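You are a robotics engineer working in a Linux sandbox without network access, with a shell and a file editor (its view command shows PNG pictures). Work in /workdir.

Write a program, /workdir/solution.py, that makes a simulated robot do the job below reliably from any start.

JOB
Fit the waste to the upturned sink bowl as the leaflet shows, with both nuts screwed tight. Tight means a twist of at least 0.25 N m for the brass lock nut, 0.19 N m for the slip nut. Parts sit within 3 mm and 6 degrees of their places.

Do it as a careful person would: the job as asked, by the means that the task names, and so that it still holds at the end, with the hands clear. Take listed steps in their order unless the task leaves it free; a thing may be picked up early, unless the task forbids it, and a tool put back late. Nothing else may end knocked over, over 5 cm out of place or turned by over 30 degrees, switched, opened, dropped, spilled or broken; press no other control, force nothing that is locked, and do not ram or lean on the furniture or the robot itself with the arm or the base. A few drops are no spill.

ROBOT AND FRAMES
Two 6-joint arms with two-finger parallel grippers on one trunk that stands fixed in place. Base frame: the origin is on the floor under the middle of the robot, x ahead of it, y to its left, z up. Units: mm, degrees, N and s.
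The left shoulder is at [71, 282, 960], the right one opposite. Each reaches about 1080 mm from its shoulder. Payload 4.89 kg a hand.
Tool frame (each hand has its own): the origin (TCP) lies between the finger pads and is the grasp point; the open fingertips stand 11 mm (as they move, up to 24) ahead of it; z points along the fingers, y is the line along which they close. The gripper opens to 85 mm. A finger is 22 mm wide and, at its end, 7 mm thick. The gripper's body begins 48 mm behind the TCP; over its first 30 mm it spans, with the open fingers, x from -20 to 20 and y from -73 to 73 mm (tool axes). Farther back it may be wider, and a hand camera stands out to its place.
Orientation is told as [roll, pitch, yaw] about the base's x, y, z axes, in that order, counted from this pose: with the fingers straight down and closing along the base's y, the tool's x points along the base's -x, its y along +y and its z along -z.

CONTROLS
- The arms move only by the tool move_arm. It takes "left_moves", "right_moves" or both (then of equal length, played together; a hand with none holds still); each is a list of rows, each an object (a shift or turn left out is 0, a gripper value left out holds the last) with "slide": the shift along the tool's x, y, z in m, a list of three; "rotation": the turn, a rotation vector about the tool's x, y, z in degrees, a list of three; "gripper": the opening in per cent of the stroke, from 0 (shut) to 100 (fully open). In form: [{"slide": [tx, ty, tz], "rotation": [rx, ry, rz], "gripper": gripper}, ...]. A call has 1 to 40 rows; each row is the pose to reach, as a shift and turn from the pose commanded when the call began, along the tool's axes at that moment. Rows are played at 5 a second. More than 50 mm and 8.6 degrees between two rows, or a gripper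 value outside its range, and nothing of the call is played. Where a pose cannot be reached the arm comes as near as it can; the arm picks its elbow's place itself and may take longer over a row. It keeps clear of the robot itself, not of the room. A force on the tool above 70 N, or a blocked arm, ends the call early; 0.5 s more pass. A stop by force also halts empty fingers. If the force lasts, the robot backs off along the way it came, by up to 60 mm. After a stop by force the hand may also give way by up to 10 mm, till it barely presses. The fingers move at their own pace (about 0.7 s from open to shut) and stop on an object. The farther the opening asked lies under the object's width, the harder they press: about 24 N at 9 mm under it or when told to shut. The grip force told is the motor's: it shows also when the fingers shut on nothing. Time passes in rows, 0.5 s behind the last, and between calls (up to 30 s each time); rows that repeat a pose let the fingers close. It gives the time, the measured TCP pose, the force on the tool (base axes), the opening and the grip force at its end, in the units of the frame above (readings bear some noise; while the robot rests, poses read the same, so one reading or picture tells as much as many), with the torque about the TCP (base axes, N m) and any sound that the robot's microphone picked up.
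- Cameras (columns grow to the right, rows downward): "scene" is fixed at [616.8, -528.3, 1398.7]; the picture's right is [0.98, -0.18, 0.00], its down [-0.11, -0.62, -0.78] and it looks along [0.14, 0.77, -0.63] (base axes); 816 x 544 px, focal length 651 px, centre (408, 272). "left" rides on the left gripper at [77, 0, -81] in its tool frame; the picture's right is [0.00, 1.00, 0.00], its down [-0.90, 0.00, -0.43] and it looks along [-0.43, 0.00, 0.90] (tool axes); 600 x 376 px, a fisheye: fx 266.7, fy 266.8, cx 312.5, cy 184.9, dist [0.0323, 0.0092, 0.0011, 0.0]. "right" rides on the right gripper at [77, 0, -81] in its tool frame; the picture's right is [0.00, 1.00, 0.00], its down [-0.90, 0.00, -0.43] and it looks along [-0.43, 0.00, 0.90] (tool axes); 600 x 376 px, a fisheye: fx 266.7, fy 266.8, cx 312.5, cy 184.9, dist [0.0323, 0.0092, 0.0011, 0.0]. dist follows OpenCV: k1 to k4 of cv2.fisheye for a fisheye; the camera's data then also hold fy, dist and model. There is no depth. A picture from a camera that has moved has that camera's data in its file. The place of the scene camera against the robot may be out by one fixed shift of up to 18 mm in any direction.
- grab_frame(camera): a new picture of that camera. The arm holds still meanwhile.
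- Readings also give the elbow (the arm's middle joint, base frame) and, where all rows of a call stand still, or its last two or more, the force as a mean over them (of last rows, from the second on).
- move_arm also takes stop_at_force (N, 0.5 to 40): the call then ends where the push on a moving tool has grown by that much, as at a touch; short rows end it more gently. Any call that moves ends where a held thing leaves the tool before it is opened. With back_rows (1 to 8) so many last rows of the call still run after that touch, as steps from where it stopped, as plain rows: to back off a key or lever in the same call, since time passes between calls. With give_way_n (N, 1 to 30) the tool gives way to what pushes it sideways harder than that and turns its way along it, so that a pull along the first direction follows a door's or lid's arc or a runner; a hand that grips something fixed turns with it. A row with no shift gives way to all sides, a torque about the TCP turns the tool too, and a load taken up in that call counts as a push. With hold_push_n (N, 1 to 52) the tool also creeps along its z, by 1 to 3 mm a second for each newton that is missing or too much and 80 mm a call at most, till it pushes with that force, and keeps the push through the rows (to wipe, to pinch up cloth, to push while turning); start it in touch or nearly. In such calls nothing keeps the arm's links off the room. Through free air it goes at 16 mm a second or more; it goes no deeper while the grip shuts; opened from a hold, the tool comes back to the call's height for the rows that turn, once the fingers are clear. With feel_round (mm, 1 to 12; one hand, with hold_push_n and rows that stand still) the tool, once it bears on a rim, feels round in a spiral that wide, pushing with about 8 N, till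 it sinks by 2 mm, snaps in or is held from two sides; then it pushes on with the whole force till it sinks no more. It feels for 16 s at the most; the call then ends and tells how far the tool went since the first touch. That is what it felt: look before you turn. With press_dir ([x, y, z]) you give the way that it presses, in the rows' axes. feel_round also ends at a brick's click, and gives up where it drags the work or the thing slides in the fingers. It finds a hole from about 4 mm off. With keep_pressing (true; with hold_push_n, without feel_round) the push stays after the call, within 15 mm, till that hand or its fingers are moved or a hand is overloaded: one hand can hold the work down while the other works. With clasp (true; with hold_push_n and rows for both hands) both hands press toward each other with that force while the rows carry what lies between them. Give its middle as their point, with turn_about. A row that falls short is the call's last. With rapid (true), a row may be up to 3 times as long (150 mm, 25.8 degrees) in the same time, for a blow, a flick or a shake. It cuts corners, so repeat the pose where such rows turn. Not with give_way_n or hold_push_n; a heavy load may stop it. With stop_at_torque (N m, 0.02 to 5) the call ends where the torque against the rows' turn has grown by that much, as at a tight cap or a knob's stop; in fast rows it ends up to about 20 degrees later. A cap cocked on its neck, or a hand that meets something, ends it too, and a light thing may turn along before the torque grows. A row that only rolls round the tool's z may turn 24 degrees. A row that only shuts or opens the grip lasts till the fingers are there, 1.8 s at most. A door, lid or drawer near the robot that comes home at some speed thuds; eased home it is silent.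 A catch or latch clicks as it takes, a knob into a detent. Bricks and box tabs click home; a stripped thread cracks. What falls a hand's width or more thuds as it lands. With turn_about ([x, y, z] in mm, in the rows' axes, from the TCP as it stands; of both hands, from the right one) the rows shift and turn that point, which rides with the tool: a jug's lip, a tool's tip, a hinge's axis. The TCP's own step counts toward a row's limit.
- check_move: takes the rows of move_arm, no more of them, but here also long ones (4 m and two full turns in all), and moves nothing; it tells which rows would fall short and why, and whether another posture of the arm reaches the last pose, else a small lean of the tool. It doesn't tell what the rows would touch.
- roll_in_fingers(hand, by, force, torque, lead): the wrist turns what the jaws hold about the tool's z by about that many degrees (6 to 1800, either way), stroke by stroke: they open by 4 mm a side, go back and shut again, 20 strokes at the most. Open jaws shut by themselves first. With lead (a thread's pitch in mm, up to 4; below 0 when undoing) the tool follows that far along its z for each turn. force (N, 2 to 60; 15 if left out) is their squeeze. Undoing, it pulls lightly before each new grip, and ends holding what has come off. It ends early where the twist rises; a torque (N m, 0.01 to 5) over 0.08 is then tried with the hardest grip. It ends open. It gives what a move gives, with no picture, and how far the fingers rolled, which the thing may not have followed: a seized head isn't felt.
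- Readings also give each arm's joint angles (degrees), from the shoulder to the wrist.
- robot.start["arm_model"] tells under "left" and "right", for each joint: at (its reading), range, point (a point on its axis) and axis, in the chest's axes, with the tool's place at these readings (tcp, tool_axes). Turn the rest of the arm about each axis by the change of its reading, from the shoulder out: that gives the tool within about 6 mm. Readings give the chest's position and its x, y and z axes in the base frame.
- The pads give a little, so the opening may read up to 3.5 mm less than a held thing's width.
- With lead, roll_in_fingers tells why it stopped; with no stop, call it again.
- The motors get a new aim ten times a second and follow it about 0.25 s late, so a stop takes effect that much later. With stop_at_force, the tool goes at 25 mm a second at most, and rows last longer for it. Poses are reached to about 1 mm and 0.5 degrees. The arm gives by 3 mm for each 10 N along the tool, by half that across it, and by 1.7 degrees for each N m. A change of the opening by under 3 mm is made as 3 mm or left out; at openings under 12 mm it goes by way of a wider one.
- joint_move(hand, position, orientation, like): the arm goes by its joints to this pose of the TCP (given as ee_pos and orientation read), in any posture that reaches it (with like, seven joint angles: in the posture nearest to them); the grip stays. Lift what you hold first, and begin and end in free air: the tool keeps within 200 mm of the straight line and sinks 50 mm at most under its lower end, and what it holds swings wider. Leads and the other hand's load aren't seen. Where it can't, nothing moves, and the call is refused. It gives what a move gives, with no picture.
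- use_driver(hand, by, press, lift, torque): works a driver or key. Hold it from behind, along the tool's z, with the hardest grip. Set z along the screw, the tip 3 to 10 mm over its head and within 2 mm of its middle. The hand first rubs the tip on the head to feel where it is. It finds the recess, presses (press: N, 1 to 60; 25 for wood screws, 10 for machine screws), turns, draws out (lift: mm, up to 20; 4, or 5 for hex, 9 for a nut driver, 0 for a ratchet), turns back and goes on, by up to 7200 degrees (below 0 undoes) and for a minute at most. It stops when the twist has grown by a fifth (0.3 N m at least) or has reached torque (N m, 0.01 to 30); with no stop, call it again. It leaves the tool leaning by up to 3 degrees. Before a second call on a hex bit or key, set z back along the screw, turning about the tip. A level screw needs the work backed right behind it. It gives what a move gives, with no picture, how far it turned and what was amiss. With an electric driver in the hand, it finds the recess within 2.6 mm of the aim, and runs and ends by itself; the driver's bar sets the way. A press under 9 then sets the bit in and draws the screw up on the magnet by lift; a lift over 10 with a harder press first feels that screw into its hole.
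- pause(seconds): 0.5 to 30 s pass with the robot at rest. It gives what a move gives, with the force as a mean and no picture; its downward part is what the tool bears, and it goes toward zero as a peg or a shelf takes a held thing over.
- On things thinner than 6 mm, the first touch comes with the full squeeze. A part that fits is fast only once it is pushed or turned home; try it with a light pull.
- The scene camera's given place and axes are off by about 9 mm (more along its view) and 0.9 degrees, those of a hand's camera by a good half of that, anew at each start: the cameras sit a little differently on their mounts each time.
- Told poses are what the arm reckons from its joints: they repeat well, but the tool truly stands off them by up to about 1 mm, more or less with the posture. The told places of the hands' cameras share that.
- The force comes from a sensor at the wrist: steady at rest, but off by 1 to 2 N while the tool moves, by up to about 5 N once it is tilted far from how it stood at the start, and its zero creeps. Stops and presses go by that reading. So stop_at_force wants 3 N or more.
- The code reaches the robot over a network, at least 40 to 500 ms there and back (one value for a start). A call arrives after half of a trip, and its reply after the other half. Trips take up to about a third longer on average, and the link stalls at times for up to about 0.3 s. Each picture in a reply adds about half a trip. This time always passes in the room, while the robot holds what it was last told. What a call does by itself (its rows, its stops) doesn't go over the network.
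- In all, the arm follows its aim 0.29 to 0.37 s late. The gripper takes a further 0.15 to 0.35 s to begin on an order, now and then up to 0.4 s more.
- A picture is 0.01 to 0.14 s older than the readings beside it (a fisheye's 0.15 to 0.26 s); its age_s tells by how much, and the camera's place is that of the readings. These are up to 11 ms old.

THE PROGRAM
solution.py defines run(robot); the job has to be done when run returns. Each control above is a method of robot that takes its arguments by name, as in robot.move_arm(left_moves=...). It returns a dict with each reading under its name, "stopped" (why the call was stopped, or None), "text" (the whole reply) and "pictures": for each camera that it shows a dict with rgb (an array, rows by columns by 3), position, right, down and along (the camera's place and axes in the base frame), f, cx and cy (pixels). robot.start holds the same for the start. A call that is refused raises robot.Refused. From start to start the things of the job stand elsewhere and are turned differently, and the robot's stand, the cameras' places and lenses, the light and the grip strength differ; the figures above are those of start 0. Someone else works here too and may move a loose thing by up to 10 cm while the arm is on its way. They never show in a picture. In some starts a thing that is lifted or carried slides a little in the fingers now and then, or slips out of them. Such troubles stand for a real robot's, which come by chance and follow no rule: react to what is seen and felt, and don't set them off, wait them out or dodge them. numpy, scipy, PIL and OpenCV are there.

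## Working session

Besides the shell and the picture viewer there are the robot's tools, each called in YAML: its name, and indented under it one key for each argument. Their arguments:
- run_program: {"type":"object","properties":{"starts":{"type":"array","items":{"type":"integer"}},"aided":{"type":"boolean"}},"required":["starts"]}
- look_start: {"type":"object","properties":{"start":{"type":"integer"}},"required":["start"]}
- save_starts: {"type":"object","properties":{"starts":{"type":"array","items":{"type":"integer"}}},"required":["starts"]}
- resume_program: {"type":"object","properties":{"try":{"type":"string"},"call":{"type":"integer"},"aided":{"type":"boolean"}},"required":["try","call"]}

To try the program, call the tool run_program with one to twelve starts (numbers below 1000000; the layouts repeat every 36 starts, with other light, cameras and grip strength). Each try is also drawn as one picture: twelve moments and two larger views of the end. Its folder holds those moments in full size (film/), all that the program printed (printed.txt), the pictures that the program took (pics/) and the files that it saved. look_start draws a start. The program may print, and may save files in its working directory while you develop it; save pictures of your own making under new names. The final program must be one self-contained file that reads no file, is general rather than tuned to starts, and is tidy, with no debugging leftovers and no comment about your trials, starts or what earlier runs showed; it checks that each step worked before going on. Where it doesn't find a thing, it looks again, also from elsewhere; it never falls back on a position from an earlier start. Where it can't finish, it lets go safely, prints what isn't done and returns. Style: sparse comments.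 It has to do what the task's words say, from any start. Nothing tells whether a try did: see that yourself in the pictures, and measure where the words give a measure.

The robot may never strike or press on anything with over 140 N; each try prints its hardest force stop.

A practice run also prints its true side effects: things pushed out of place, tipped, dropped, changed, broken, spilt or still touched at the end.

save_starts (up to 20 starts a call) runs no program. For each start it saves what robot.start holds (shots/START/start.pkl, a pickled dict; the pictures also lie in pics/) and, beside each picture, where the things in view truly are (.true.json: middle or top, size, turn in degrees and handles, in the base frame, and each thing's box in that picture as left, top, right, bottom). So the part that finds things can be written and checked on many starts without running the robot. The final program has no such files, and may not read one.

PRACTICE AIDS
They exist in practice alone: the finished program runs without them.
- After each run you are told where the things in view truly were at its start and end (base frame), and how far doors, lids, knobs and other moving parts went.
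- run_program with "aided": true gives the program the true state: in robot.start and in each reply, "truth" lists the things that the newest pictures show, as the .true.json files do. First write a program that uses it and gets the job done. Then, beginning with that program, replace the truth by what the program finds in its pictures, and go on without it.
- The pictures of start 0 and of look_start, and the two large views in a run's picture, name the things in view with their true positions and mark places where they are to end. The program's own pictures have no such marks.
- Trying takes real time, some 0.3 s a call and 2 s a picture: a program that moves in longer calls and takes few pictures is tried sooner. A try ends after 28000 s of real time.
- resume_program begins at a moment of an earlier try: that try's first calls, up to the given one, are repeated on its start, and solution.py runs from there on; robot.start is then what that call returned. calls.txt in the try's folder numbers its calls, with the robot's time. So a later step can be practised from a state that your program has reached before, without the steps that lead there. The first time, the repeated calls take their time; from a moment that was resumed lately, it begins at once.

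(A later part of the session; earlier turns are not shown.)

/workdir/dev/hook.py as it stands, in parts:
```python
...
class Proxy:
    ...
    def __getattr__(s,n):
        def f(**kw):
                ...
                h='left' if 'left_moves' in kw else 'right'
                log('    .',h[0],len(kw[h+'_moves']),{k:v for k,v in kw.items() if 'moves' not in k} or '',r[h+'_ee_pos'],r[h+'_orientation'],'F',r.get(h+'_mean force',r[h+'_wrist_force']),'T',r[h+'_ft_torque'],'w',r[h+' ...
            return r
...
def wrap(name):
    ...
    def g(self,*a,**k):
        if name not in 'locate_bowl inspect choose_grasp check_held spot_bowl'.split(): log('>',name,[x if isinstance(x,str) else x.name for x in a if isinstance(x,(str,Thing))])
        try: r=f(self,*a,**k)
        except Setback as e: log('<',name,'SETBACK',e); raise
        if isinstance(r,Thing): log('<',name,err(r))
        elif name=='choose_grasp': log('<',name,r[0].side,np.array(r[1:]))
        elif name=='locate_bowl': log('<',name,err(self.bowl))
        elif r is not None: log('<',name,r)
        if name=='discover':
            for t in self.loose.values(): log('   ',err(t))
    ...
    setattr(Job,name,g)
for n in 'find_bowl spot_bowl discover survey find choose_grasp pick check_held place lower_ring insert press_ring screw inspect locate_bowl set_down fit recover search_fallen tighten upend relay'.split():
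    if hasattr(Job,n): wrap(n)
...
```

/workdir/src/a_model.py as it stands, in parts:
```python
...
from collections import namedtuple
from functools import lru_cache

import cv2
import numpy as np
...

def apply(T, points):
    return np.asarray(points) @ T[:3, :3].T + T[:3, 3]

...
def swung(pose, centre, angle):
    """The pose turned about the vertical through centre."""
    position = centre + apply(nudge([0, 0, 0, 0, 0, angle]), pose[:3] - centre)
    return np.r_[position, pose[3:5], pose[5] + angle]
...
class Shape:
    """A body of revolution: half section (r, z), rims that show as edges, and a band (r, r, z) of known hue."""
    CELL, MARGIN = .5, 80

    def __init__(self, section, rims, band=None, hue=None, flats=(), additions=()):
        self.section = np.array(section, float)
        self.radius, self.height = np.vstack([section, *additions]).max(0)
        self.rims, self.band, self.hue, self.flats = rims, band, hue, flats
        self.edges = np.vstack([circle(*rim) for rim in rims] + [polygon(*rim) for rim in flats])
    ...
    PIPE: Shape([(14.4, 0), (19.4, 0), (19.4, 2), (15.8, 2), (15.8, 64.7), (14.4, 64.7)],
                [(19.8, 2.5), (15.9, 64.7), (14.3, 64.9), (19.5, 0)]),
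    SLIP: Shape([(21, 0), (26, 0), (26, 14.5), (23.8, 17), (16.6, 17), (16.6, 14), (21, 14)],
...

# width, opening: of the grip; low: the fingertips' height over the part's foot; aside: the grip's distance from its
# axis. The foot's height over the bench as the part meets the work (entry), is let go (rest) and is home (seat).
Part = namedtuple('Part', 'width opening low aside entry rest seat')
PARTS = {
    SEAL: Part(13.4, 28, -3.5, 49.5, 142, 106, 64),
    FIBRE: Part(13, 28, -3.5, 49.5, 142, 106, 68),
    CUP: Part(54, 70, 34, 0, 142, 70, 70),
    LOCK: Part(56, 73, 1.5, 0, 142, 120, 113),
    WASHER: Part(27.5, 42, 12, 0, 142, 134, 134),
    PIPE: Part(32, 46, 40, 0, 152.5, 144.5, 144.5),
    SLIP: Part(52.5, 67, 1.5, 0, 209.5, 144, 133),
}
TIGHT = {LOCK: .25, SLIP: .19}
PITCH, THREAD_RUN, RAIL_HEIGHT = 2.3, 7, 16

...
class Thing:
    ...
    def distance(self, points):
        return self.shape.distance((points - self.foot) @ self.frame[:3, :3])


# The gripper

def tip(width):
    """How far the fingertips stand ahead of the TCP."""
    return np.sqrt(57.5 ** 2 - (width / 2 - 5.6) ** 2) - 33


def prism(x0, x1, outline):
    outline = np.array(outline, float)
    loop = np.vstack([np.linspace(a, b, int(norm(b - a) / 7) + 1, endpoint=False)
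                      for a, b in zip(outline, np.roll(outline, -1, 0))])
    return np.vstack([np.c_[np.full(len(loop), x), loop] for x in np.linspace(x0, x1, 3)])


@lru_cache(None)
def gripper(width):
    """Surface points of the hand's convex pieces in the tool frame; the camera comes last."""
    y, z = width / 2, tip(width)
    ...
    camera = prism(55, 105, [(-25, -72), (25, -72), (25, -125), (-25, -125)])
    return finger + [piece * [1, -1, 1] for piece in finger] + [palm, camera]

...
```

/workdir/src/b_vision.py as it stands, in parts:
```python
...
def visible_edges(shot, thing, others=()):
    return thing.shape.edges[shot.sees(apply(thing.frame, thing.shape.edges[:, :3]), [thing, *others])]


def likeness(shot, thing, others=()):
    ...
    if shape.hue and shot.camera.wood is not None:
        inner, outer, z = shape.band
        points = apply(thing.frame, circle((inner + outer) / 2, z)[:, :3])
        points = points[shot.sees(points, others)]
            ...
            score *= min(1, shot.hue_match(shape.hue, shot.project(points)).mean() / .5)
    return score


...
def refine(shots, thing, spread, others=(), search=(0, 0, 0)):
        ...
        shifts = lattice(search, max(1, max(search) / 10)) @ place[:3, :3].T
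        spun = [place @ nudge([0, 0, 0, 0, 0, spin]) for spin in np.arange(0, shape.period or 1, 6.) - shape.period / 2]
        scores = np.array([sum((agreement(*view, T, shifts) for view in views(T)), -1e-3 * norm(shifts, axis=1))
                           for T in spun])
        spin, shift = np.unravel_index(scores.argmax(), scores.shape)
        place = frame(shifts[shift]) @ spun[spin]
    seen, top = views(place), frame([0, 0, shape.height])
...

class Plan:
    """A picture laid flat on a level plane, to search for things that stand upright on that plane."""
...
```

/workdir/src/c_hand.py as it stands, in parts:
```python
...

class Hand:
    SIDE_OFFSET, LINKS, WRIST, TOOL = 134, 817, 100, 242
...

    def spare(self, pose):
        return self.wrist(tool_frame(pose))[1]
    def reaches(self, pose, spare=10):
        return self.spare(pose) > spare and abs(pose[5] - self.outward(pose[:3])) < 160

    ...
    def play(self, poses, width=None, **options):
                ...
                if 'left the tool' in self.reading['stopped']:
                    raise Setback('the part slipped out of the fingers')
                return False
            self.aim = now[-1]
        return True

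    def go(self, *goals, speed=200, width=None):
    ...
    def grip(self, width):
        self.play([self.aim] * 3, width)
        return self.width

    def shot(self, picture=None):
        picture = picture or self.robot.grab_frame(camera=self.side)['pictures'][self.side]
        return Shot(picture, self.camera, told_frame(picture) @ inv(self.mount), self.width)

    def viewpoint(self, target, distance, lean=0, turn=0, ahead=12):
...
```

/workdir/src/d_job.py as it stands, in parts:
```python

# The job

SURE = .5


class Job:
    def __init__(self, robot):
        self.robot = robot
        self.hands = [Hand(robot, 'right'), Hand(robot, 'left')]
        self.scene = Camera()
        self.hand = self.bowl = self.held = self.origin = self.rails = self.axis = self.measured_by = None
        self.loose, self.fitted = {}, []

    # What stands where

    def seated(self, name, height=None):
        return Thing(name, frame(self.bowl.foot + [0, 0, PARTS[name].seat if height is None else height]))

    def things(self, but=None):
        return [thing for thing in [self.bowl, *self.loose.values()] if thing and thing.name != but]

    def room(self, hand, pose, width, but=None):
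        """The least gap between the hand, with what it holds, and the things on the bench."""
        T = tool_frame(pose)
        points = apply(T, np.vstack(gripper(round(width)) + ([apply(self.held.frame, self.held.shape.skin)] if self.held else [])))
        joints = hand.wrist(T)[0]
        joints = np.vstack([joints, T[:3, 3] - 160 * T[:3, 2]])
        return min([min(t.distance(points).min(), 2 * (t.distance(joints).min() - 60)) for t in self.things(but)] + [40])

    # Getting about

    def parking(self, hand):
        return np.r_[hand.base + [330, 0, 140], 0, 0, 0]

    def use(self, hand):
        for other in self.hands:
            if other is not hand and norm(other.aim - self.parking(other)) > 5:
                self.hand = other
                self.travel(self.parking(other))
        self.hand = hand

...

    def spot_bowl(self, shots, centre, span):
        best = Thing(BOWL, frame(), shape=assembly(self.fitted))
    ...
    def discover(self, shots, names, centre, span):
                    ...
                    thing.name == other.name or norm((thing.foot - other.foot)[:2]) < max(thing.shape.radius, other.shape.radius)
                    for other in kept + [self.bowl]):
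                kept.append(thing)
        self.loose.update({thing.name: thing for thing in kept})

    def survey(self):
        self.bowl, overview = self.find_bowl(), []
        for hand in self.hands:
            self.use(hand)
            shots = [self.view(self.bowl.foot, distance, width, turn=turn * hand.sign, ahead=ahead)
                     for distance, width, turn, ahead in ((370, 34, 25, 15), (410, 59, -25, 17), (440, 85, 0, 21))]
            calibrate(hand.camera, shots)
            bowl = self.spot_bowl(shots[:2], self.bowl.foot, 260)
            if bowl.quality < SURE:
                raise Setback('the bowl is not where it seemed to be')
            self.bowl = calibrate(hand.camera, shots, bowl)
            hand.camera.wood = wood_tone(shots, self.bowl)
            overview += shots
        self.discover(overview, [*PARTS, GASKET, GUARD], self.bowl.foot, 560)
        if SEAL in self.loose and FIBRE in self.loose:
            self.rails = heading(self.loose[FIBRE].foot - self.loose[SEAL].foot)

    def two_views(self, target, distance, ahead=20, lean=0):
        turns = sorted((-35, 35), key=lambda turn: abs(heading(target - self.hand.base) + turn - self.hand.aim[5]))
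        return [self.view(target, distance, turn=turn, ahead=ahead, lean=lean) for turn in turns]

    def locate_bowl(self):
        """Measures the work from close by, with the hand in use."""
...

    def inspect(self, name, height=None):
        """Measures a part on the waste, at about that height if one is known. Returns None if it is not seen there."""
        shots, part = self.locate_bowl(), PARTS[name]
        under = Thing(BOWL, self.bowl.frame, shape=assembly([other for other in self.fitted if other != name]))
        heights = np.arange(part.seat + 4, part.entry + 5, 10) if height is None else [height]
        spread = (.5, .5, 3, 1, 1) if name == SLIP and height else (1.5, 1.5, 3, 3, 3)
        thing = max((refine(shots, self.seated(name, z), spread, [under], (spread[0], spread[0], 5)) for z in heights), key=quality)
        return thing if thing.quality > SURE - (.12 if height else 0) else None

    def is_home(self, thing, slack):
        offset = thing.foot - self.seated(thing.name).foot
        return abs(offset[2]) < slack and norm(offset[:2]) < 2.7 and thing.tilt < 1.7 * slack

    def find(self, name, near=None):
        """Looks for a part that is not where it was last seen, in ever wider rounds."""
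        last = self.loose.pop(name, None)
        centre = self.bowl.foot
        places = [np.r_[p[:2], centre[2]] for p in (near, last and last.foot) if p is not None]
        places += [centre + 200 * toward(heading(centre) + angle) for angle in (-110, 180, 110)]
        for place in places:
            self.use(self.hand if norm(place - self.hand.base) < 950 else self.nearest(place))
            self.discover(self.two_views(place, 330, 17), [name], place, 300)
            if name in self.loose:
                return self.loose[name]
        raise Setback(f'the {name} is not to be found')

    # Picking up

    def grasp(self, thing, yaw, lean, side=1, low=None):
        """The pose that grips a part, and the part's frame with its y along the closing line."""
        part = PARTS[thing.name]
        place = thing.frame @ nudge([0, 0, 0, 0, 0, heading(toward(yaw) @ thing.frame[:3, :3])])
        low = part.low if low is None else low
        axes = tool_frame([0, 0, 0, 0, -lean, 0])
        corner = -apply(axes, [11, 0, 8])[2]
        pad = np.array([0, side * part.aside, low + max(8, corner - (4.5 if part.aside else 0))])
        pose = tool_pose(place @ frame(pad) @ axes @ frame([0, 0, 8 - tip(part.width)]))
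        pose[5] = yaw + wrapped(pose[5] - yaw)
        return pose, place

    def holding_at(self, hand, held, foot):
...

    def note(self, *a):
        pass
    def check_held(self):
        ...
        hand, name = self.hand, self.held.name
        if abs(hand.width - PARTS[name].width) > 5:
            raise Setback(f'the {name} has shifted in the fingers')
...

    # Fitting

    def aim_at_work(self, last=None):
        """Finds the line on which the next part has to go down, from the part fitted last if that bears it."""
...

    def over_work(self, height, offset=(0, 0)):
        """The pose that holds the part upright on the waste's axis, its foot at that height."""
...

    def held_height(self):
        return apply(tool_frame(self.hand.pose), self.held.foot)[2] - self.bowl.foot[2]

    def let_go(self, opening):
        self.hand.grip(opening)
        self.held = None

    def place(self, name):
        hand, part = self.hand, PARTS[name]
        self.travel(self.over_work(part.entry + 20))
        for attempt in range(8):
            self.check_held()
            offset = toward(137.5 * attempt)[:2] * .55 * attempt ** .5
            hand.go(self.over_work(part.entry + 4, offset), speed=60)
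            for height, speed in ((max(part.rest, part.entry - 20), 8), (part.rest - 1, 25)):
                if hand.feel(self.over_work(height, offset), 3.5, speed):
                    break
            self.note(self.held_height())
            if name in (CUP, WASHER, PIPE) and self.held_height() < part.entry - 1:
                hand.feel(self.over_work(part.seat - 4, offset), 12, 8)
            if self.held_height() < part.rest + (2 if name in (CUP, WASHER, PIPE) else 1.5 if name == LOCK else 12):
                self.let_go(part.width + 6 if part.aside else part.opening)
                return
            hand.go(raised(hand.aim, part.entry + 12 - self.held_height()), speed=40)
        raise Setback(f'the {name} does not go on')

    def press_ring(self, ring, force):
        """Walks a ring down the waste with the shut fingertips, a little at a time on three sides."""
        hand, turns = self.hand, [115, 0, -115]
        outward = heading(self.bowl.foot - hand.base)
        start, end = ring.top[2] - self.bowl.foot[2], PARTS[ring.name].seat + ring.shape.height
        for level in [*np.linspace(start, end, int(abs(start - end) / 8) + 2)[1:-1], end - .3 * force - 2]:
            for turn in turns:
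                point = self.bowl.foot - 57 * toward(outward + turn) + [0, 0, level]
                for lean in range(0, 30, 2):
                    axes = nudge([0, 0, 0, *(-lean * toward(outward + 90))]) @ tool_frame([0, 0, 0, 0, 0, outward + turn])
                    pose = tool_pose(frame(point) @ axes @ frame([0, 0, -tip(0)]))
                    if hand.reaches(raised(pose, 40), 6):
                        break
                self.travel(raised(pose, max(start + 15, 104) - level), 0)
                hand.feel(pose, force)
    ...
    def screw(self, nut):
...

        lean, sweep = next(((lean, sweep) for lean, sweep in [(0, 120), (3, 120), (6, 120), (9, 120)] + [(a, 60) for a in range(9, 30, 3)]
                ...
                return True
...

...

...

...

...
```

View /workdir/v/a.jpg

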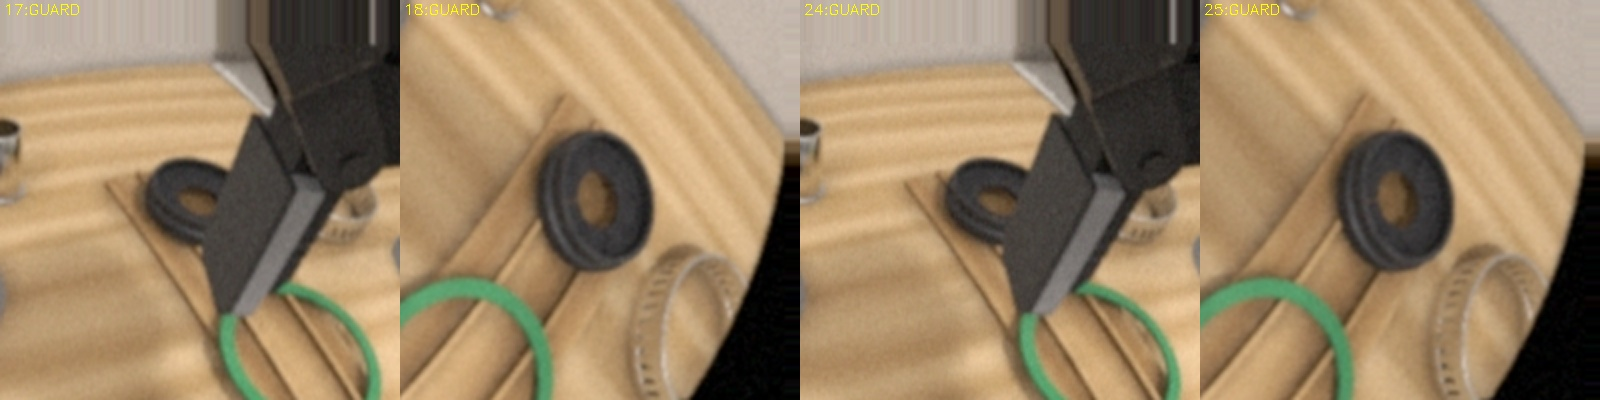

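```bash
cd /workdir && cp -r src src_v1 && python - <<'E'
p='src/a_model.py'; s=open(p).read()
s=s.replace('''    """A body of revolution: half section (r, z), rims that show as edges, and a band (r, r, z) of known hue."""''',
'''    """A body of revolution: its half section (r, z), what shows as edges (round rims, rims with flats, a tall wall)
    and a band (r, r, z) of known hue."""''')
s=s.replace("flats=(), additions=()):","flats=(), wall=None, additions=()):")
s=s.replace("self.rims, self.band, self.hue, self.flats = rims, band, hue, flats","self.rims, self.band, self.hue, self.flats, self.wall = rims, band, hue, flats, wall")
s=s.replace("[(19.8, 2.5), (15.9, 64.7), (14.3, 64.9), (19.5, 0)]),","[(19.8, 2.5), (15.9, 64.7), (14.3, 64.9), (19.5, 0)], wall=(16, 6, 62)),")
a=s.index("# width, opening:"); b=s.index("TIGHT =")
s=s[:a]+'''# width, opening: of the grip; low: the fingertips' height over the part's foot; aside: the grip's distance from its
# axis. entry, rest, seat: the foot's height over the bench as the part meets the work, is let go and is home.
# tilts: those at which it may come to rest when it falls.
Part = namedtuple('Part', 'width opening low aside entry rest seat tilts')
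PARTS = {
    SEAL: Part(14, 28, -3.5, 49.5, 142, 104, 64, (0, 7, 14, 22, 30, 38, 46, 55)),
    FIBRE: Part(13.6, 28, -3.5, 49.5, 142, 104, 68, (0, 7, 14, 22, 30, 38, 46, 55)),
    CUP: Part(54, 70, 34, 0, 142, 70, 70, (0, 11, 127, 180)),
    LOCK: Part(56, 73, 1.5, 0, 142, 120, 113, (0, 16)),
    WASHER: Part(27.5, 42, 12, 0, 142, 134, 134, (0, 50)),
    PIPE: Part(32, 46, 40, 0, 152.5, 144.5, 144.5, (0, 93, 180)),
    SLIP: Part(52.3, 67, 1.5, 0, 209.5, 144, 133, (0, 90, 180)),
}
'''+s[b:]
s=s.replace('''        return self.shape.distance((points - self.foot) @ self.frame[:3, :3])
''','''        return self.shape.distance((points - self.foot) @ self.frame[:3, :3])

    @property
    def skin(self):
        return apply(self.frame, self.shape.skin)


def resting(name, spot, turn=0, tilt=0):
    """A part that rests on a level surface, its middle over spot and its top tilted away from the heading turn."""
    thing = Thing(name, spin(turn) @ nudge([0, 0, 0, 0, -tilt, 0]))
    return thing.at(frame(spot - np.r_[thing.middle[:2], thing.skin[:, 2].min()]) @ thing.frame)


def leaflet_distance(place, points):
    """From the leaflet's board, which leans back from the y axis of place."""
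    x, y, z = apply(inv(place), points).T
    return np.max([.59 * z - .81 * x, abs(y) - 220, z - 270], 0)
''')
s=s.replace('''def apply(T, points):''','''def spin(angle):
    return nudge([0, 0, 0, 0, 0, angle])


def apply(T, points):''')
s=s.replace("apply(nudge([0, 0, 0, 0, 0, angle]), pose[:3] - centre)","apply(spin(angle), pose[:3] - centre)")
s=s.replace('''    """Surface points of the hand's convex pieces in the tool frame; the camera comes last."""''','''    """Surface points of the hand's convex pieces in the tool frame; the two pads come first, the camera last."""''')
s=s.replace("return finger + [piece * [1, -1, 1] for piece in finger] + [palm, camera]","return [piece * [1, side, 1] for piece in finger for side in (1, -1)] + [palm, camera]")
open(p,'w').write(s)

p='src/b_vision.py'; s=open(p).read()
s=s.replace('''    return thing.shape.edges[shot.sees(apply(thing.frame, thing.shape.edges[:, :3]), [thing, *others])]
''','''    edges = thing.shape.edges
    if thing.shape.wall:
        (r, *ends), eye = thing.shape.wall, apply(inv(thing.frame), shot.eye)
        aside = np.degrees(np.arccos(min(1, r / norm(eye[:2]))))
        edges = np.vstack([edges] + [[*r * toward(heading(eye) + angle)[:2], z, 0, 0, 1]
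                                     for angle in (aside, -aside) for z in np.linspace(*ends, 20)])
    return edges[shot.sees(apply(thing.frame, edges[:, :3]), [thing, *others])]


def hue_share(shot, thing, others, shifts=np.zeros((1, 3)), radius=None):
    """How much of a circle on the thing, by default its band, has its hue; for each shift of the thing."""
    inner, outer, z = thing.shape.band
    points = apply(thing.frame, circle(radius or (inner + outer) / 2, z)[::2, :3])
    points = points[shot.sees(points, others)]
    if len(points) < 6:
        return np.full(len(shifts), .5)
    return shot.hue_match(thing.shape.hue, shot.project(points + shifts[:, None])).mean(1)
''')
a=s.index("        inner, outer, z = shape.band\n        points = apply(thing.frame, circle((inner"); b=s.index("    return score\n")
s=s[:a]+'''        score *= min(1, 2 * hue_share(shot, thing, others)[0])
        if thing.name in (SEAL, FIBRE):
            score *= min(1, 2 - 2 * hue_share(shot, thing, others, radius=34)[0])
'''+s[b:]
s=s.replace("spun = [place @ nudge([0, 0, 0, 0, 0, spin]) for spin in np.arange(0, shape.period or 1, 6.) - shape.period / 2]","spun = [place @ spin(angle - shape.period / 2) for angle in np.arange(0, shape.period or 1, 5.)]")
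s=s.replace("        spin, shift = np.unravel_index","        angle, shift = np.unravel_index").replace("spun[spin]","spun[angle]")
s=s.replace('''class Plan:''','''def best_fit(shots, guesses, shifts, others, keep=8):
    """Tries each guess at a thing's pose with all shifts, and fits the most promising ones closely."""
    rough = []
    for guess in guesses:
        scores = np.zeros(len(shifts))
        for shot in shots:
            edges = visible_edges(shot, guess, others)[::3]
            if len(edges) > 12:
                hue = hue_share(shot, guess, others, shifts) if guess.shape.hue else 1
                scores += (agreement(shot, edges, guess.frame, shifts) + .3) * hue
        rough.append(guess.at(frame(shifts[scores.argmax()]) @ guess.frame, scores.max()))
    for count, search in ((keep, 3), (3, 0), (1, 0)):
        rough = [refine(shots, guess, (2, 2, 3, 4, 4), others, [search] * 3) for guess in sorted(rough, key=quality)[-count:]]
    return rough[0]


def novelties(pairs, shape, bowl, things):
    """The two spots on the bench or the bowl where pairs of pictures differ most by something of the shape's hue."""
    points = lattice([620, 620, 0], 7)
    points = bowl.foot + points + np.outer(norm(points, axis=1) < 95, [0, 0, 64]) + [0, 0, 12]
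    signs, views = 0, .5
    for before, now in pairs:
        old, new = (cv2.GaussianBlur(shot.logs, (0, 0), 1) for shot in (before, now))
        new -= np.median((new - old)[now.clear > 0], 0)
        change = np.maximum(new - cv2.dilate(old, None), cv2.erode(old, None) - new).max(2)
        pixels, seen = now.project(points), now.sees(points, things)
        hue = now.hue_match(shape.hue, pixels) if shape.hue else 1 - now.hue_match(WOOD, pixels)
        signs, views = signs + seen * hue * np.clip(sample(change, pixels) / .1 - .6, 0, 1), views + seen
    side = int(np.sqrt(len(points)))
    score = cv2.GaussianBlur((signs / views).reshape(side, side), (0, 0), shape.radius / 9).ravel()
    for _ in range(2):
        spot = points[score.argmax()]
        if score.max() > .02:
            yield spot
        score[norm((points - spot)[:, :2], axis=1) < 1.5 * shape.radius + 15] = 0


def find_leaflet(shots, bowl):
    """The frame of the leaflet's foot: the line that has wood before it and paper behind it."""
    places = [bowl.frame @ spin(angle) @ frame([far, 0, 0]) for angle in range(0, 360, 2) for far in range(125, 260, 5)]

    def share(hue, behind):
        points = np.array([apply(place, lattice([0, 180, 0], 20) + [behind, 0, 0]) for place in places])
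        return sum((shot.hue_match(hue, shot.project(points)) * sample(shot.clear, shot.project(points))).mean(1) for shot in shots)

    return places[(share(WHITE, 7) * share(WOOD, -7)).argmax()]


class Plan:''')
open(p,'w').write(s)

p='src/c_hand.py'; s=open(p).read()
s=s.replace('''class Hand:''','''class Dropped(Setback):
    """The part has left the fingers."""


class Hand:''')
s=s.replace("raise Setback('the part slipped out of the fingers')","raise Dropped('the part slipped out of the fingers')")
s=s.replace('''    def spare(self, pose):''','''    def pose_for(self, T):
        """The pose of a tool frame, with the yaw counted from the middle of the wrist's range."""
        pose, middle = tool_pose(T), self.outward(T[:3, 3])
        return np.r_[pose[:5], middle + wrapped(pose[5] - middle)]

    def spare(self, pose):''')
s=s.replace("abs(pose[5] - self.outward(pose[:3])) < 160","abs(pose[5] - self.outward(pose[:3])) < 165 - abs(pose[4]) / 3")
s=s.replace('''        self.play([self.aim] * 3, width)
        return self.width
''','''        self.play([self.aim] * 3, width)

    def seize(self, width, squeeze=4):
        """Shuts the fingers on something of that width. Returns whether it is between them."""
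        self.grip(width - squeeze)
        return abs(self.width - width) < 3.3 and self.read('gripper_force') > 8
''')
open(p,'w').write(s)

s=open('src/d_job.py').read()
def part(a,b): return s[s.index(a):s.index(b)]
d='''

# Knowing the bench

SURE = .5


class Bench:
    """What stands where, and how the hands get about and look at it."""

    def __init__(self, robot):
        self.robot = robot
        self.hands = [Hand(robot, 'right'), Hand(robot, 'left')]
        self.scene = Camera()
        self.hand = self.held = self.bowl = self.leaflet = None
        self.loose, self.homes, self.overview, self.fitted = {}, {}, {}, []

    @property
    def level(self):
        return self.bowl.foot[2]

    def things(self, but=None):
        return [thing for thing in [self.bowl, *self.loose.values()] if thing and thing.name != but]

    def room(self, hand, pose, width, but=None):
        """The least gap between the hand, with its wrist and what it holds, and the bench with the things on it."""
        if self.bowl is None:
            return 40
        T, pieces = tool_frame(pose), gripper(round(width)) + ([self.held.skin] if self.held else [])
        joints = np.vstack([hand.wrist(T)[0], T[:3, 3] - 160 * T[:3, 2]])
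        points = np.vstack([joints, apply(T, np.vstack(pieces))])
        gaps = [points[:, 2] - self.level] + [thing.distance(points) for thing in self.things(but)]
        gaps[0][len(joints):][:2 * len(pieces[0])] += 20
        if self.leaflet is not None:
            gaps.append(leaflet_distance(self.leaflet, points))
        gaps = np.min(gaps, 0)
        return min(2 * (gaps[:len(joints)].min() - 60), gaps.min(), 40)

    def parking(self, hand):
        return np.r_[hand.base + [330, 0, 140], 0, 0, 0]

    def use(self, hand):
        for other in self.hands:
            if other is not hand and norm(other.aim - self.parking(other)) > 5:
                self.hand = other
                self.travel(self.parking(other))
        self.hand = hand

    def nearest(self, point):
        return min(self.hands, key=lambda hand: norm(point - hand.base))

    def travel(self, goal, width=None):
        """Up, across and down; a part is carried no higher than it takes to pass over things."""
        hand = self.hand
        widest = max(hand.width, width or 0)
        wanted = min(18, self.room(hand, goal, widest) - 1)
        way = [hand.aim] + hand.path([goal], 80)
        levels = (min if self.held else max)(hand.aim[2], goal[2]) + np.arange(0, 330, 10)

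        def lifted(pose, z):
            return hand.stretched(raised(pose, z - pose[2]))

        needs = [next((z for z in levels if self.room(hand, lifted(pose, z), widest) >= wanted), levels[-1]) for pose in way]
        needs = np.max([[hand.aim[2]] + needs[:-1], needs, needs[1:] + [goal[2]]], 0)
        if self.held:
            arch = np.minimum(np.maximum.accumulate(needs), np.maximum.accumulate(needs[::-1])[::-1])
            hand.go(*map(lifted, way, arch), goal, speed=100)
        else:
            hand.go(lifted(hand.aim, needs.max()), lifted(goal, needs.max()), goal, width=width)

    def view(self, target, distance, width=85, **how):
        self.travel(self.hand.viewpoint(target, distance, **how), width)
        return self.hand.shot()

'''+part("    def two_views","    def locate_bowl")+part("    def spot_bowl","    def survey").replace('''                    for other in kept + [self.bowl]):
                kept.append(thing)
        self.loose.update({thing.name: thing for thing in kept})''','''                    for other in kept + self.things()):
                kept.append(thing)
        return kept''')+'''    def survey(self):
        self.bowl, pictures = self.find_bowl(), []
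        for hand in self.hands:
            self.use(hand)
            self.overview[hand] = [
                (self.view(self.bowl.foot, distance, width, turn=turn * hand.sign, ahead=ahead), hand.aim, width)
                for distance, width, turn, ahead in ((370, 34, 25, 15), (410, 59, -25, 17), (440, 85, 0, 21))]
            shots = [shot for shot, *_ in self.overview[hand]]
            calibrate(hand.camera, shots)
            bowl = self.spot_bowl(shots[:2], self.bowl.foot, 260)
            if bowl.quality < SURE:
                raise Setback('the bowl is not where it seemed to be')
            self.bowl = calibrate(hand.camera, shots, bowl)
            hand.camera.wood = wood_tone(shots, self.bowl)
            pictures += shots
        self.leaflet = find_leaflet(pictures, self.bowl)
        self.loose = {thing.name: thing for thing in self.discover(pictures, [*PARTS, GASKET, GUARD], self.bowl.foot, 560)}
        self.homes = {name: thing.foot for name, thing in self.loose.items() if name in PARTS}

'''+part("    def locate_bowl","    def inspect")+'''    def inspect(self, name, height=None):
        """Measures a part on the waste, at about that height if one is known. Returns None if it is not seen there."""
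        shots, part = self.locate_bowl(), PARTS[name]
        under = [Thing(BOWL, self.bowl.frame, shape=assembly([other for other in self.fitted if other != name]))]
        if height:
            spread = (.5, .5, 3, 1, 1) if name == SLIP else (1.5, 1.5, 3, 3, 3)
            thing = refine(shots, resting(name, self.bowl.foot + [0, 0, height]), spread, under, (*spread[:2], 5))
            if thing.quality > (SURE - .12 if name == SLIP else SURE + .1):
                return thing
        guesses = [resting(name, self.bowl.foot + [0, 0, z]) for z in np.arange(part.seat + 2, part.entry + 5, 8)]
        if part.aside:
            guesses += [resting(name, self.bowl.foot - tilt ** 2 / 150 * toward(turn) + [0, 0, part.seat + 10 * (tilt < 10)], turn, tilt)
                        for tilt in part.tilts[1:] for turn in range(0, 360, 20)]
        thing = best_fit(shots, guesses, lattice([4, 4, 6], 2), under)
        return thing if thing.quality > SURE else None

    def identify(self, name, spot):
        """Looks at a spot from close by for the part, in any attitude."""
        self.use(self.hand if norm(spot - self.hand.base) < 900 else self.nearest(spot))
        shots = self.two_views(spot, 250, 24)
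        guesses = [resting(name, np.r_[spot[:2], self.level], turn, tilt)
                   for tilt in PARTS[name].tilts for turn in range(0, 360, 15 if tilt % 180 else 360)]
        floors = [0, 8, RAIL_HEIGHT] + [64, 70] * int(norm((spot - self.bowl.foot)[:2]) < 110)
        shifts = np.vstack([lattice([10, 10, 0], 1) * (3.5 if PARTS[name].aside else 2.5) + [0, 0, z] for z in floors])
        return best_fit(shots, guesses, shifts, self.things())

    def likely_spots(self, name):
        """Where the bench has changed since the survey; then whatever looks like the part from further places."""
        pairs, centre = [], self.bowl.foot
        for hand in sorted(self.hands, key=lambda hand: hand is not self.hand):
            self.use(hand)
            for before, pose, width in self.overview[hand]:
                self.travel(pose, width)
                pairs.append((before, hand.shot()))
            yield from novelties(pairs, SHAPES[name], self.bowl, self.things())
        for place in [self.homes.get(name, centre)] + [centre + 210 * toward(heading(centre) + angle) for angle in (-100, 180, 100)]:
            self.use(self.nearest(place))
            yield from (thing.middle for thing in self.discover(self.two_views(place, 330, 17), [name], place, 300))

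    def find(self, name):
        for spot in self.likely_spots(name):
            thing = self.identify(name, spot)
            if thing.quality > SURE + .05:
                self.loose[name] = thing
                return thing
        raise Setback(f'the {name} is not to be found')
'''
open('src/d_bench.py','w').write(d)
e='''

# The job

def workable(pose):
    return abs(pose[3]) < 25 and -40 < pose[4] < 62


class Job(Bench):
    def __init__(self, robot):
        super().__init__(robot)
        self.origin = self.axis = self.measured_by = None

    def grasp(self, hand, thing, lean=0, side=1):
        """The pose that grips a part with the fingers closing along its y, leaning by so much against its axis."""
        part = PARTS[thing.name]
        corner = abs(toward(lean)) @ [8, 11, 0]
        height = part.low + max(8, corner - (4.5 if part.aside else 0))
        pad = [0, side * part.aside, height if abs(lean) <= 90 else thing.shape.height - height]
        pose = hand.pose_for(thing.frame @ tool_frame([*pad, 0, -lean, 0]) @ frame([0, 0, 8 - tip(part.width)]))
        return raised(pose, max(0, self.level + (-1.5 if part.aside else 1.5) - self.tips_height(pose, part.width)))

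    def tips_height(self, pose, width):
        return apply(tool_frame(pose), np.vstack(gripper(round(width))[:2]))[:, 2].min()

    def holding_over(self, hand, held, axis, height):
        """A pose in which a held part stands upright on a vertical axis, its foot at that height."""
        foot = np.r_[axis, self.level + PARTS[held.name].entry + 20]
        poses = [hand.pose_for(frame(foot) @ spin(heading(foot - hand.base) + turn) @ inv(held.frame)) for turn in (0, 20, -20, 35, -35)]
        return raised(max(poses, key=lambda pose: min(hand.spare(pose), 12)), self.level + height - foot[2])

    def free_place(self, hand, held, near, tilt):
        """Where the hand can set the held part down at that tilt: on one of the spots where parts lay at first."""
        part = PARTS[held.name]
        spots = [spot for name, spot in self.homes.items() if PARTS[name].aside == part.aside]
        for spot in sorted(spots, key=lambda spot: norm(spot - near)):
            for turn in sorted(range(-165, 181, 15), key=abs):
                thing = resting(held.name, spot, heading(spot - hand.base) + turn, tilt)
                pose = hand.pose_for(thing.frame @ inv(held.frame))
                if (workable(pose) and hand.reaches(raised(pose, 45)) and self.room(hand, pose, part.opening, held.name) > 7
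                        and min(other.distance(thing.skin).min() for other in self.things(held.name)) > 18):
                    return thing

    def grasp_options(self, thing):
        part, askew = PARTS[thing.name], thing.tilt > 25
        angles = np.arange(0, 360, thing.shape.period or 10) + (0 if thing.shape.period else heading(thing.frame[2]))
        on_rails = part.aside and {SEAL, FIBRE} <= set(self.homes) and thing.foot[2] > self.level + RAIL_HEIGHT - 4
        for hand, other in (self.hands, self.hands[::-1]):
            if norm((thing.foot - self.parking(other)[:3])[:2]) < 280:
                continue
            for turned in (thing.at(thing.frame @ spin(angle)) for angle in angles):
                if abs(turned.frame[2, 1]) > .3:
                    continue
                for lean, side in product(range(-150, 151, 5) if askew else range(-9, 37, 3), (1, -1) if part.aside else (1,)):
                    pose = self.grasp(hand, turned, lean, side)
                    cost = (max(abs(lean), abs(pose[4])) + abs(pose[3]) + abs(pose[5] - heading(thing.foot - hand.base)) / 15
                            + 2 * (hand is not self.hand) + norm(thing.foot - hand.base) / 200)
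                    if on_rails:
                        cost += max(0, abs(wrapped(pose[5] - heading(self.homes[FIBRE] - self.homes[SEAL]), 180)) - 12)
                    if workable(pose):
                        yield cost, hand, pose, turned, lean, side

    def choose_grasp(self, thing):
        """The best way to take a part, and where to set it down if it cannot go on the work from that grip."""
        part, best, least, stops = PARTS[thing.name], None, np.inf, {}
        for cost, hand, pose, turned, lean, side in sorted(self.grasp_options(thing), key=lambda option: option[0]):
            if cost >= least:
                break
            if not hand.reaches(raised(pose, 45)):
                continue
            held, stop = thing.at(inv(tool_frame(pose)) @ turned.frame), None
            if not (-15 <= lean <= 36 and hand.reaches(self.holding_over(hand, held, self.bowl.foot[:2], part.entry + 20))):
                for tilt in [0] + [tilt for tilt in part.tilts if 85 < tilt < 95 < thing.tilt + 20]:
                    cost += 100
                    key = hand, lean, side, tilt
                    if cost < least and key not in stops:
                        stops[key] = self.free_place(hand, held, thing.foot if thing.tilt > 25 else self.bowl.foot, tilt)
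                    stop = stops.get(key)
                    if stop:
                        break
                else:
                    continue
            room = cost < least and min(self.room(hand, raised(pose, up), part.opening, thing.name) for up in (0, 20))
            cost += 1.5 * max(0, 14 - room)
            if room > 1 and cost < least:
                best, least = (hand, turned, lean, side, stop), cost
        if best is None:
            del self.loose[thing.name]
            raise Setback(f'no hand can get at the {thing.name}')
        return best

    def pick(self, thing, lean, side):
        """Comes down on a part in three stages, looking at each. Returns whether it is held."""
        hand, name, part = self.hand, thing.name, PARTS[thing.name]
        clear = thing.skin[:, 2].max() - self.tips_height(self.grasp(hand, thing, lean, side), part.width)
        upright = thing.tilt < 4
        for up in (clear + 60, clear + 12, 0):
            pose = self.grasp(hand, thing, lean, side)
            if up > clear + 12:
                self.travel(hand.stretched(raised(pose, up)), 85)
                del self.loose[name]
            elif up:
                hand.grip(part.opening)
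                hand.go(raised(pose, up), speed=120)
            elif hand.feel(pose, 4) and not part.aside:
                hand.go(raised(hand.aim, 1.2))
            shot = hand.shot()
            seen = refine([shot], thing, (3, 3, .7 if upright else 2, 0, 0), self.things(), (9, 9, 0) if up and upright else (3, 3, 0))
            self.note(seen)
            if seen.quality < SURE - .05 or not up and max(norm(seen.foot - thing.foot), hand.aim[2] - pose[2] - 3) > 2.5:
                return False
            thing = seen
        if not hand.seize(part.width):
            hand.grip(part.opening)
            return False
        self.held, self.origin = thing.at(inv(shot.tool) @ thing.frame), thing
        self.held.frame[1, 3] = -side * part.aside
        hand.go(raised(hand.aim, 30), speed=50)
        return True

    def let_go(self, opening):
        self.held = None
        self.hand.grip(opening)

    def set_down(self, thing):
        pose = self.hand.pose_for(thing.frame @ inv(self.held.frame))
        self.travel(raised(pose, 25))
        self.hand.feel(raised(pose, -1), 4, 15)
        self.let_go(PARTS[thing.name].opening)
        self.loose[thing.name] = thing
        self.hand.go(raised(self.hand.aim, 40), speed=80)

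    def fetch(self, name):
        """Takes a part so that it can go on the work, standing it up first if it has fallen over."""
        for _ in range(7):
            hand, thing, lean, side, stop = self.choose_grasp(self.loose.get(name) or self.find(name))
            self.use(hand)
            if not stop and self.measured_by is not hand:
                self.aim_at_work()
            if self.pick(thing, lean, side):
                if not stop:
                    return
                self.set_down(stop)
            else:
                self.withdraw()
        raise Setback(f'the {name} cannot be gripped')

'''+part("    def note(","    # Fitting").replace("abs(hand.width - PARTS[name].width) > 5","abs(hand.width - PARTS[name].width) > 5 or hand.read('gripper_force') < 5")+part("    def aim_at_work","    def over_work")+'''    def held_height(self):
        return apply(tool_frame(self.hand.pose), self.held.foot)[2] - self.level

    def place(self, name):
        """Lowers the held part onto the work by feel; where it catches, tries again a little aside."""
        hand, part, offset = self.hand, PARTS[name], 0
        pushed = name in (CUP, WASHER, PIPE)

        def at(height):
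            return self.holding_over(hand, self.held, self.axis + offset, height)

        self.travel(at(part.entry + 20))
        for attempt in range(8):
            self.check_held()
            offset = toward(137.5 * attempt)[:2] * .55 * attempt ** .5
            hand.go(at(part.entry + 4), speed=60)
            end = at(part.rest - 1)
            if part.aside:
                # The gripped side goes lower, since it is the last to fall free.
                ring = tool_frame(end) @ self.held.frame
                end = hand.pose_for(ring @ nudge([0, 0, 1, 7 * np.sign(self.held.foot[1]), 0, 0]) @ inv(self.held.frame))
            if not hand.feel(at(max(part.rest, part.entry - 20)), 3.5, 25 if part.aside else 8):
                hand.feel(end, 3.5)
            self.note(self.held_height())
            if pushed and self.held_height() < part.entry - 1:
                hand.feel(at(part.seat - 4), 12, 8)
            if self.held_height() < part.rest + (2 if pushed else 1.5 if name == LOCK else 12):
                return self.let_go(part.width + 6 if part.aside else part.opening)
            hand.go(raised(hand.aim, part.entry + 12 - self.held_height()), speed=40)
        raise Setback(f'the {name} does not go on')

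    def press(self, turn, radius, height, force):
        """Presses down with the shut fingertips beside the waste, so many degrees round from the arm's side of it."""
        hand = self.hand
        outward = heading(self.bowl.foot - hand.base)
        point = self.bowl.foot - radius * toward(outward + turn) + [0, 0, height]
        for lean in range(0, 30, 2):
            axes = nudge([0, 0, 0, *(-lean * toward(outward + 90))]) @ tool_frame([0, 0, 0, 0, 0, outward + turn])
            pose = hand.pose_for(frame(point) @ axes @ frame([0, 0, -tip(0)]))
            if hand.reaches(raised(pose, 110 - height), 9):
                break
        self.travel(raised(pose, 110 - height), 0)
        hand.feel(pose, force)

    def press_ring(self, ring, force):
        """Eases a ring off the waste's shoulder if it hangs there; else walks it down, a little at a time on three sides."""
        hand = self.hand
        outward = heading(self.bowl.foot - hand.base)
        high = np.clip(wrapped(heading(ring.frame[:3, 2]) - outward), -135, 135)
        start, end = ring.top[2] - self.level, PARTS[ring.name].seat + ring.shape.height

        def rise():
            hand.go(raised(hand.aim, self.level + 110 + tip(0) - hand.aim[2]))

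        if ring.tilt > 6 and ring.foot[2] - self.level + .75 * ring.tilt > 86:
            self.press(high, 51, 85, force)
            hand.play(hand.path([hand.aim - np.r_[4 * toward(outward + high)[:2], 2, 0, 0, 0]], 5))
            return rise()
        turns = sorted([-115, 0, 115], key=lambda turn: abs(wrapped(turn - high)))
        for height in [*np.linspace(start, end, int(abs(start - end) / 8) + 2)[1:-1], end - .3 * force - 2]:
            for turn in turns:
                self.press(turn, 56, height, force)
                rise()

    def screw(self, nut):
        """Runs a nut down stroke by stroke and tightens it."""
        hand, name, part = self.hand, nut.name, PARTS[nut.name]
        centre, outward = self.bowl.foot, heading(self.bowl.foot - hand.base)
        height, facing = nut.foot[2] - self.level, heading(nut.frame[:3, 0])

        def gripping(yaw, lean):
            pose = self.grasp(hand, resting(name, centre + [0, 0, max(height, part.seat) + .5], yaw), lean)
            return raised(pose, max(0, self.bowl.top[2] - 44.5 + .3 * lean - pose[2]))

'''+part("        lean, sweep = next(","    def withdraw").replace("spin","facing").replace("abs(hand.grip(0) - part.width) > 3.5","not hand.seize(part.width, 12)")+'''    def withdraw(self):
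        """Puts back what the hand still holds, and lifts the hand clear."""
        hand = self.hand
        if self.held:
            try:
                self.set_down(self.origin)
            except Setback:
                self.held = None
        near = [thing.top[2] for thing in self.things() if norm((thing.foot - hand.aim[:3])[:2]) < 90]
        hand.go(hand.stretched(raised(hand.aim, max(0, max(near + [self.level + 65]) + 45 - hand.aim[2]))), speed=100)

    def is_home(self, thing, slack):
        offset = thing.foot - self.bowl.foot
        return abs(offset[2] - PARTS[thing.name].seat) < slack and norm(offset[:2]) < 2.7 and thing.tilt < 1.7 * slack

    def fit(self, name):
        """Gets a part home, going by where it is seen after each step."""
        part, thing, presses = PARTS[name], None, 0
        for _ in range(10):
            done, expected = name not in TIGHT, part.seat
            try:
                if thing and name in TIGHT and thing.foot[2] - self.level < part.rest + 3:
                    self.screw(thing)
                    done = True
                elif thing and part.aside and thing.tilt < 25:
                    self.press_ring(thing, min(18 + 4 * presses, 30) if name == SEAL else 10)
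                    presses += 1
                else:
                    if thing:
                        self.loose[name] = thing
                    self.fetch(name)
                    self.place(name)
                    expected += THREAD_RUN * (name in TIGHT)
            except Setback as setback:
                print(f'Trying again: {setback}.')
                expected = None
                if isinstance(setback, Dropped):
                    self.let_go(part.opening)
            self.withdraw()
            if name in (SEAL, FIBRE, LOCK, SLIP) and norm((self.bowl.foot - self.hand.base)[:2]) > 830:
                self.use(self.nearest(self.bowl.foot))
            thing = self.inspect(name, None if part.aside else expected)
            if thing and done and self.is_home(thing, 1.6 if name == SEAL and presses < 3 else 3.5 if name in TIGHT else 2.6):
                self.fitted.append(name)
                self.loose.pop(name, None)
                self.bowl.shape = assembly(self.fitted)
                return self.aim_at_work(thing)
            self.measured_by = None
        raise Setback(f'the {name} does not go home')


'''+s[s.index("def run("):]
e=e.replace("                return True\n        raise Setback(f'the {name} does not get tight')","                return\n        raise Setback(f'the {name} does not get tight')")
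open('src/e_job.py','w').write(e)
import os; os.remove('src/d_job.py')
p='src/a_model.py'; s=open(p).read(); s=s.replace("from functools import lru_cache\n","from functools import lru_cache\nfrom itertools import product\n"); open(p,'w').write(s)
p='dev/hook.py'; s=open(p).read()
s=s.replace("log('<',name,r[0].side,np.array(r[1:]))","log('<',name,r[0].side,'pose',self.grasp(*r[:4]).round(0),'lean',r[2],'stop',r[4] and (r[4].foot.round(0),round(r[4].tilt)),f'{time.process_time()-t0:.1f}s')")
s=s.replace("        try: r=f(self,*a,**k)","        t0=time.process_time()\n        try: r=f(self,*a,**k)")
s=s.replace("if isinstance(r,Thing): log('<',name,err(r))","if isinstance(r,Thing): log('<',name,err(r),f'{time.process_time()-t0:.0f}s')")
s=s.replace("elif r is not None: log('<',name,r)\n        if name=='discover':","elif r is not None and name!='discover': log('<',name,r)\n        if name=='survey':\n            log('    leaflet',apply(inv(self.leaflet),self.bowl.foot),heading(self.leaflet[:3,0]))")
s=s.replace("upend relay","identify").replace("'w',r[h+'_width'],","'w',r[h+'_width'],'g',r[h+'_gripper_force'],")
open(p,'w').write(s)
E
dev/build.sh dev/hook.py; python -m pyflakes solution.py | head; cat > dev/t7.py <<'E'
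exec(open('/workdir/dev/lib.py').read())
import time
for run in sorted(glob.glob('runs/01[67]*')):
    D,get=loadrun(run[5:]); ids=[i for i,e in enumerate(D['log'][:10]) if e['call']>0]; ids=ids[1:7] if 'start13' in run else ids[:6]
    ss=[get(i) for i in ids]; T=ss[-1].truth; b=Thing(BOWL,frame(tfoot(T,BOWL))); t=time.time(); L=find_leaflet(ss,b)
    print(run[9:],apply(inv(L),b.foot)[0].round(),round(heading(L[:3,0])),T[TN[BOWL]]['yaw']+90,round(time.time()-t,1),end=' | ')
E
python dev/t7.py
```

```text
1330 solution.py
start2 -155.0 52 53.0 0.4 | start24 -155.0 -6 -6.0 0.4 | start3 -155.0 -6 -6.0 0.4 | start33 -155.0 8 7.0 0.4 | start0 -155.0 12 13.0 0.4 | start1 -150.0 58 59.0 0.5 | start11 -155.0 8 9.0 0.4 | start13 -155.0 -12 -12.0 0.5 | start15 -150.0 -12 -12.0 0.4 | start21 -155.0 -10 -9.0 0.5 | start27 -150.0 2 1.0 0.5 | start4 -155.0 -8 -8.0 0.5 | 
python3.13: No module named pyflakes
```

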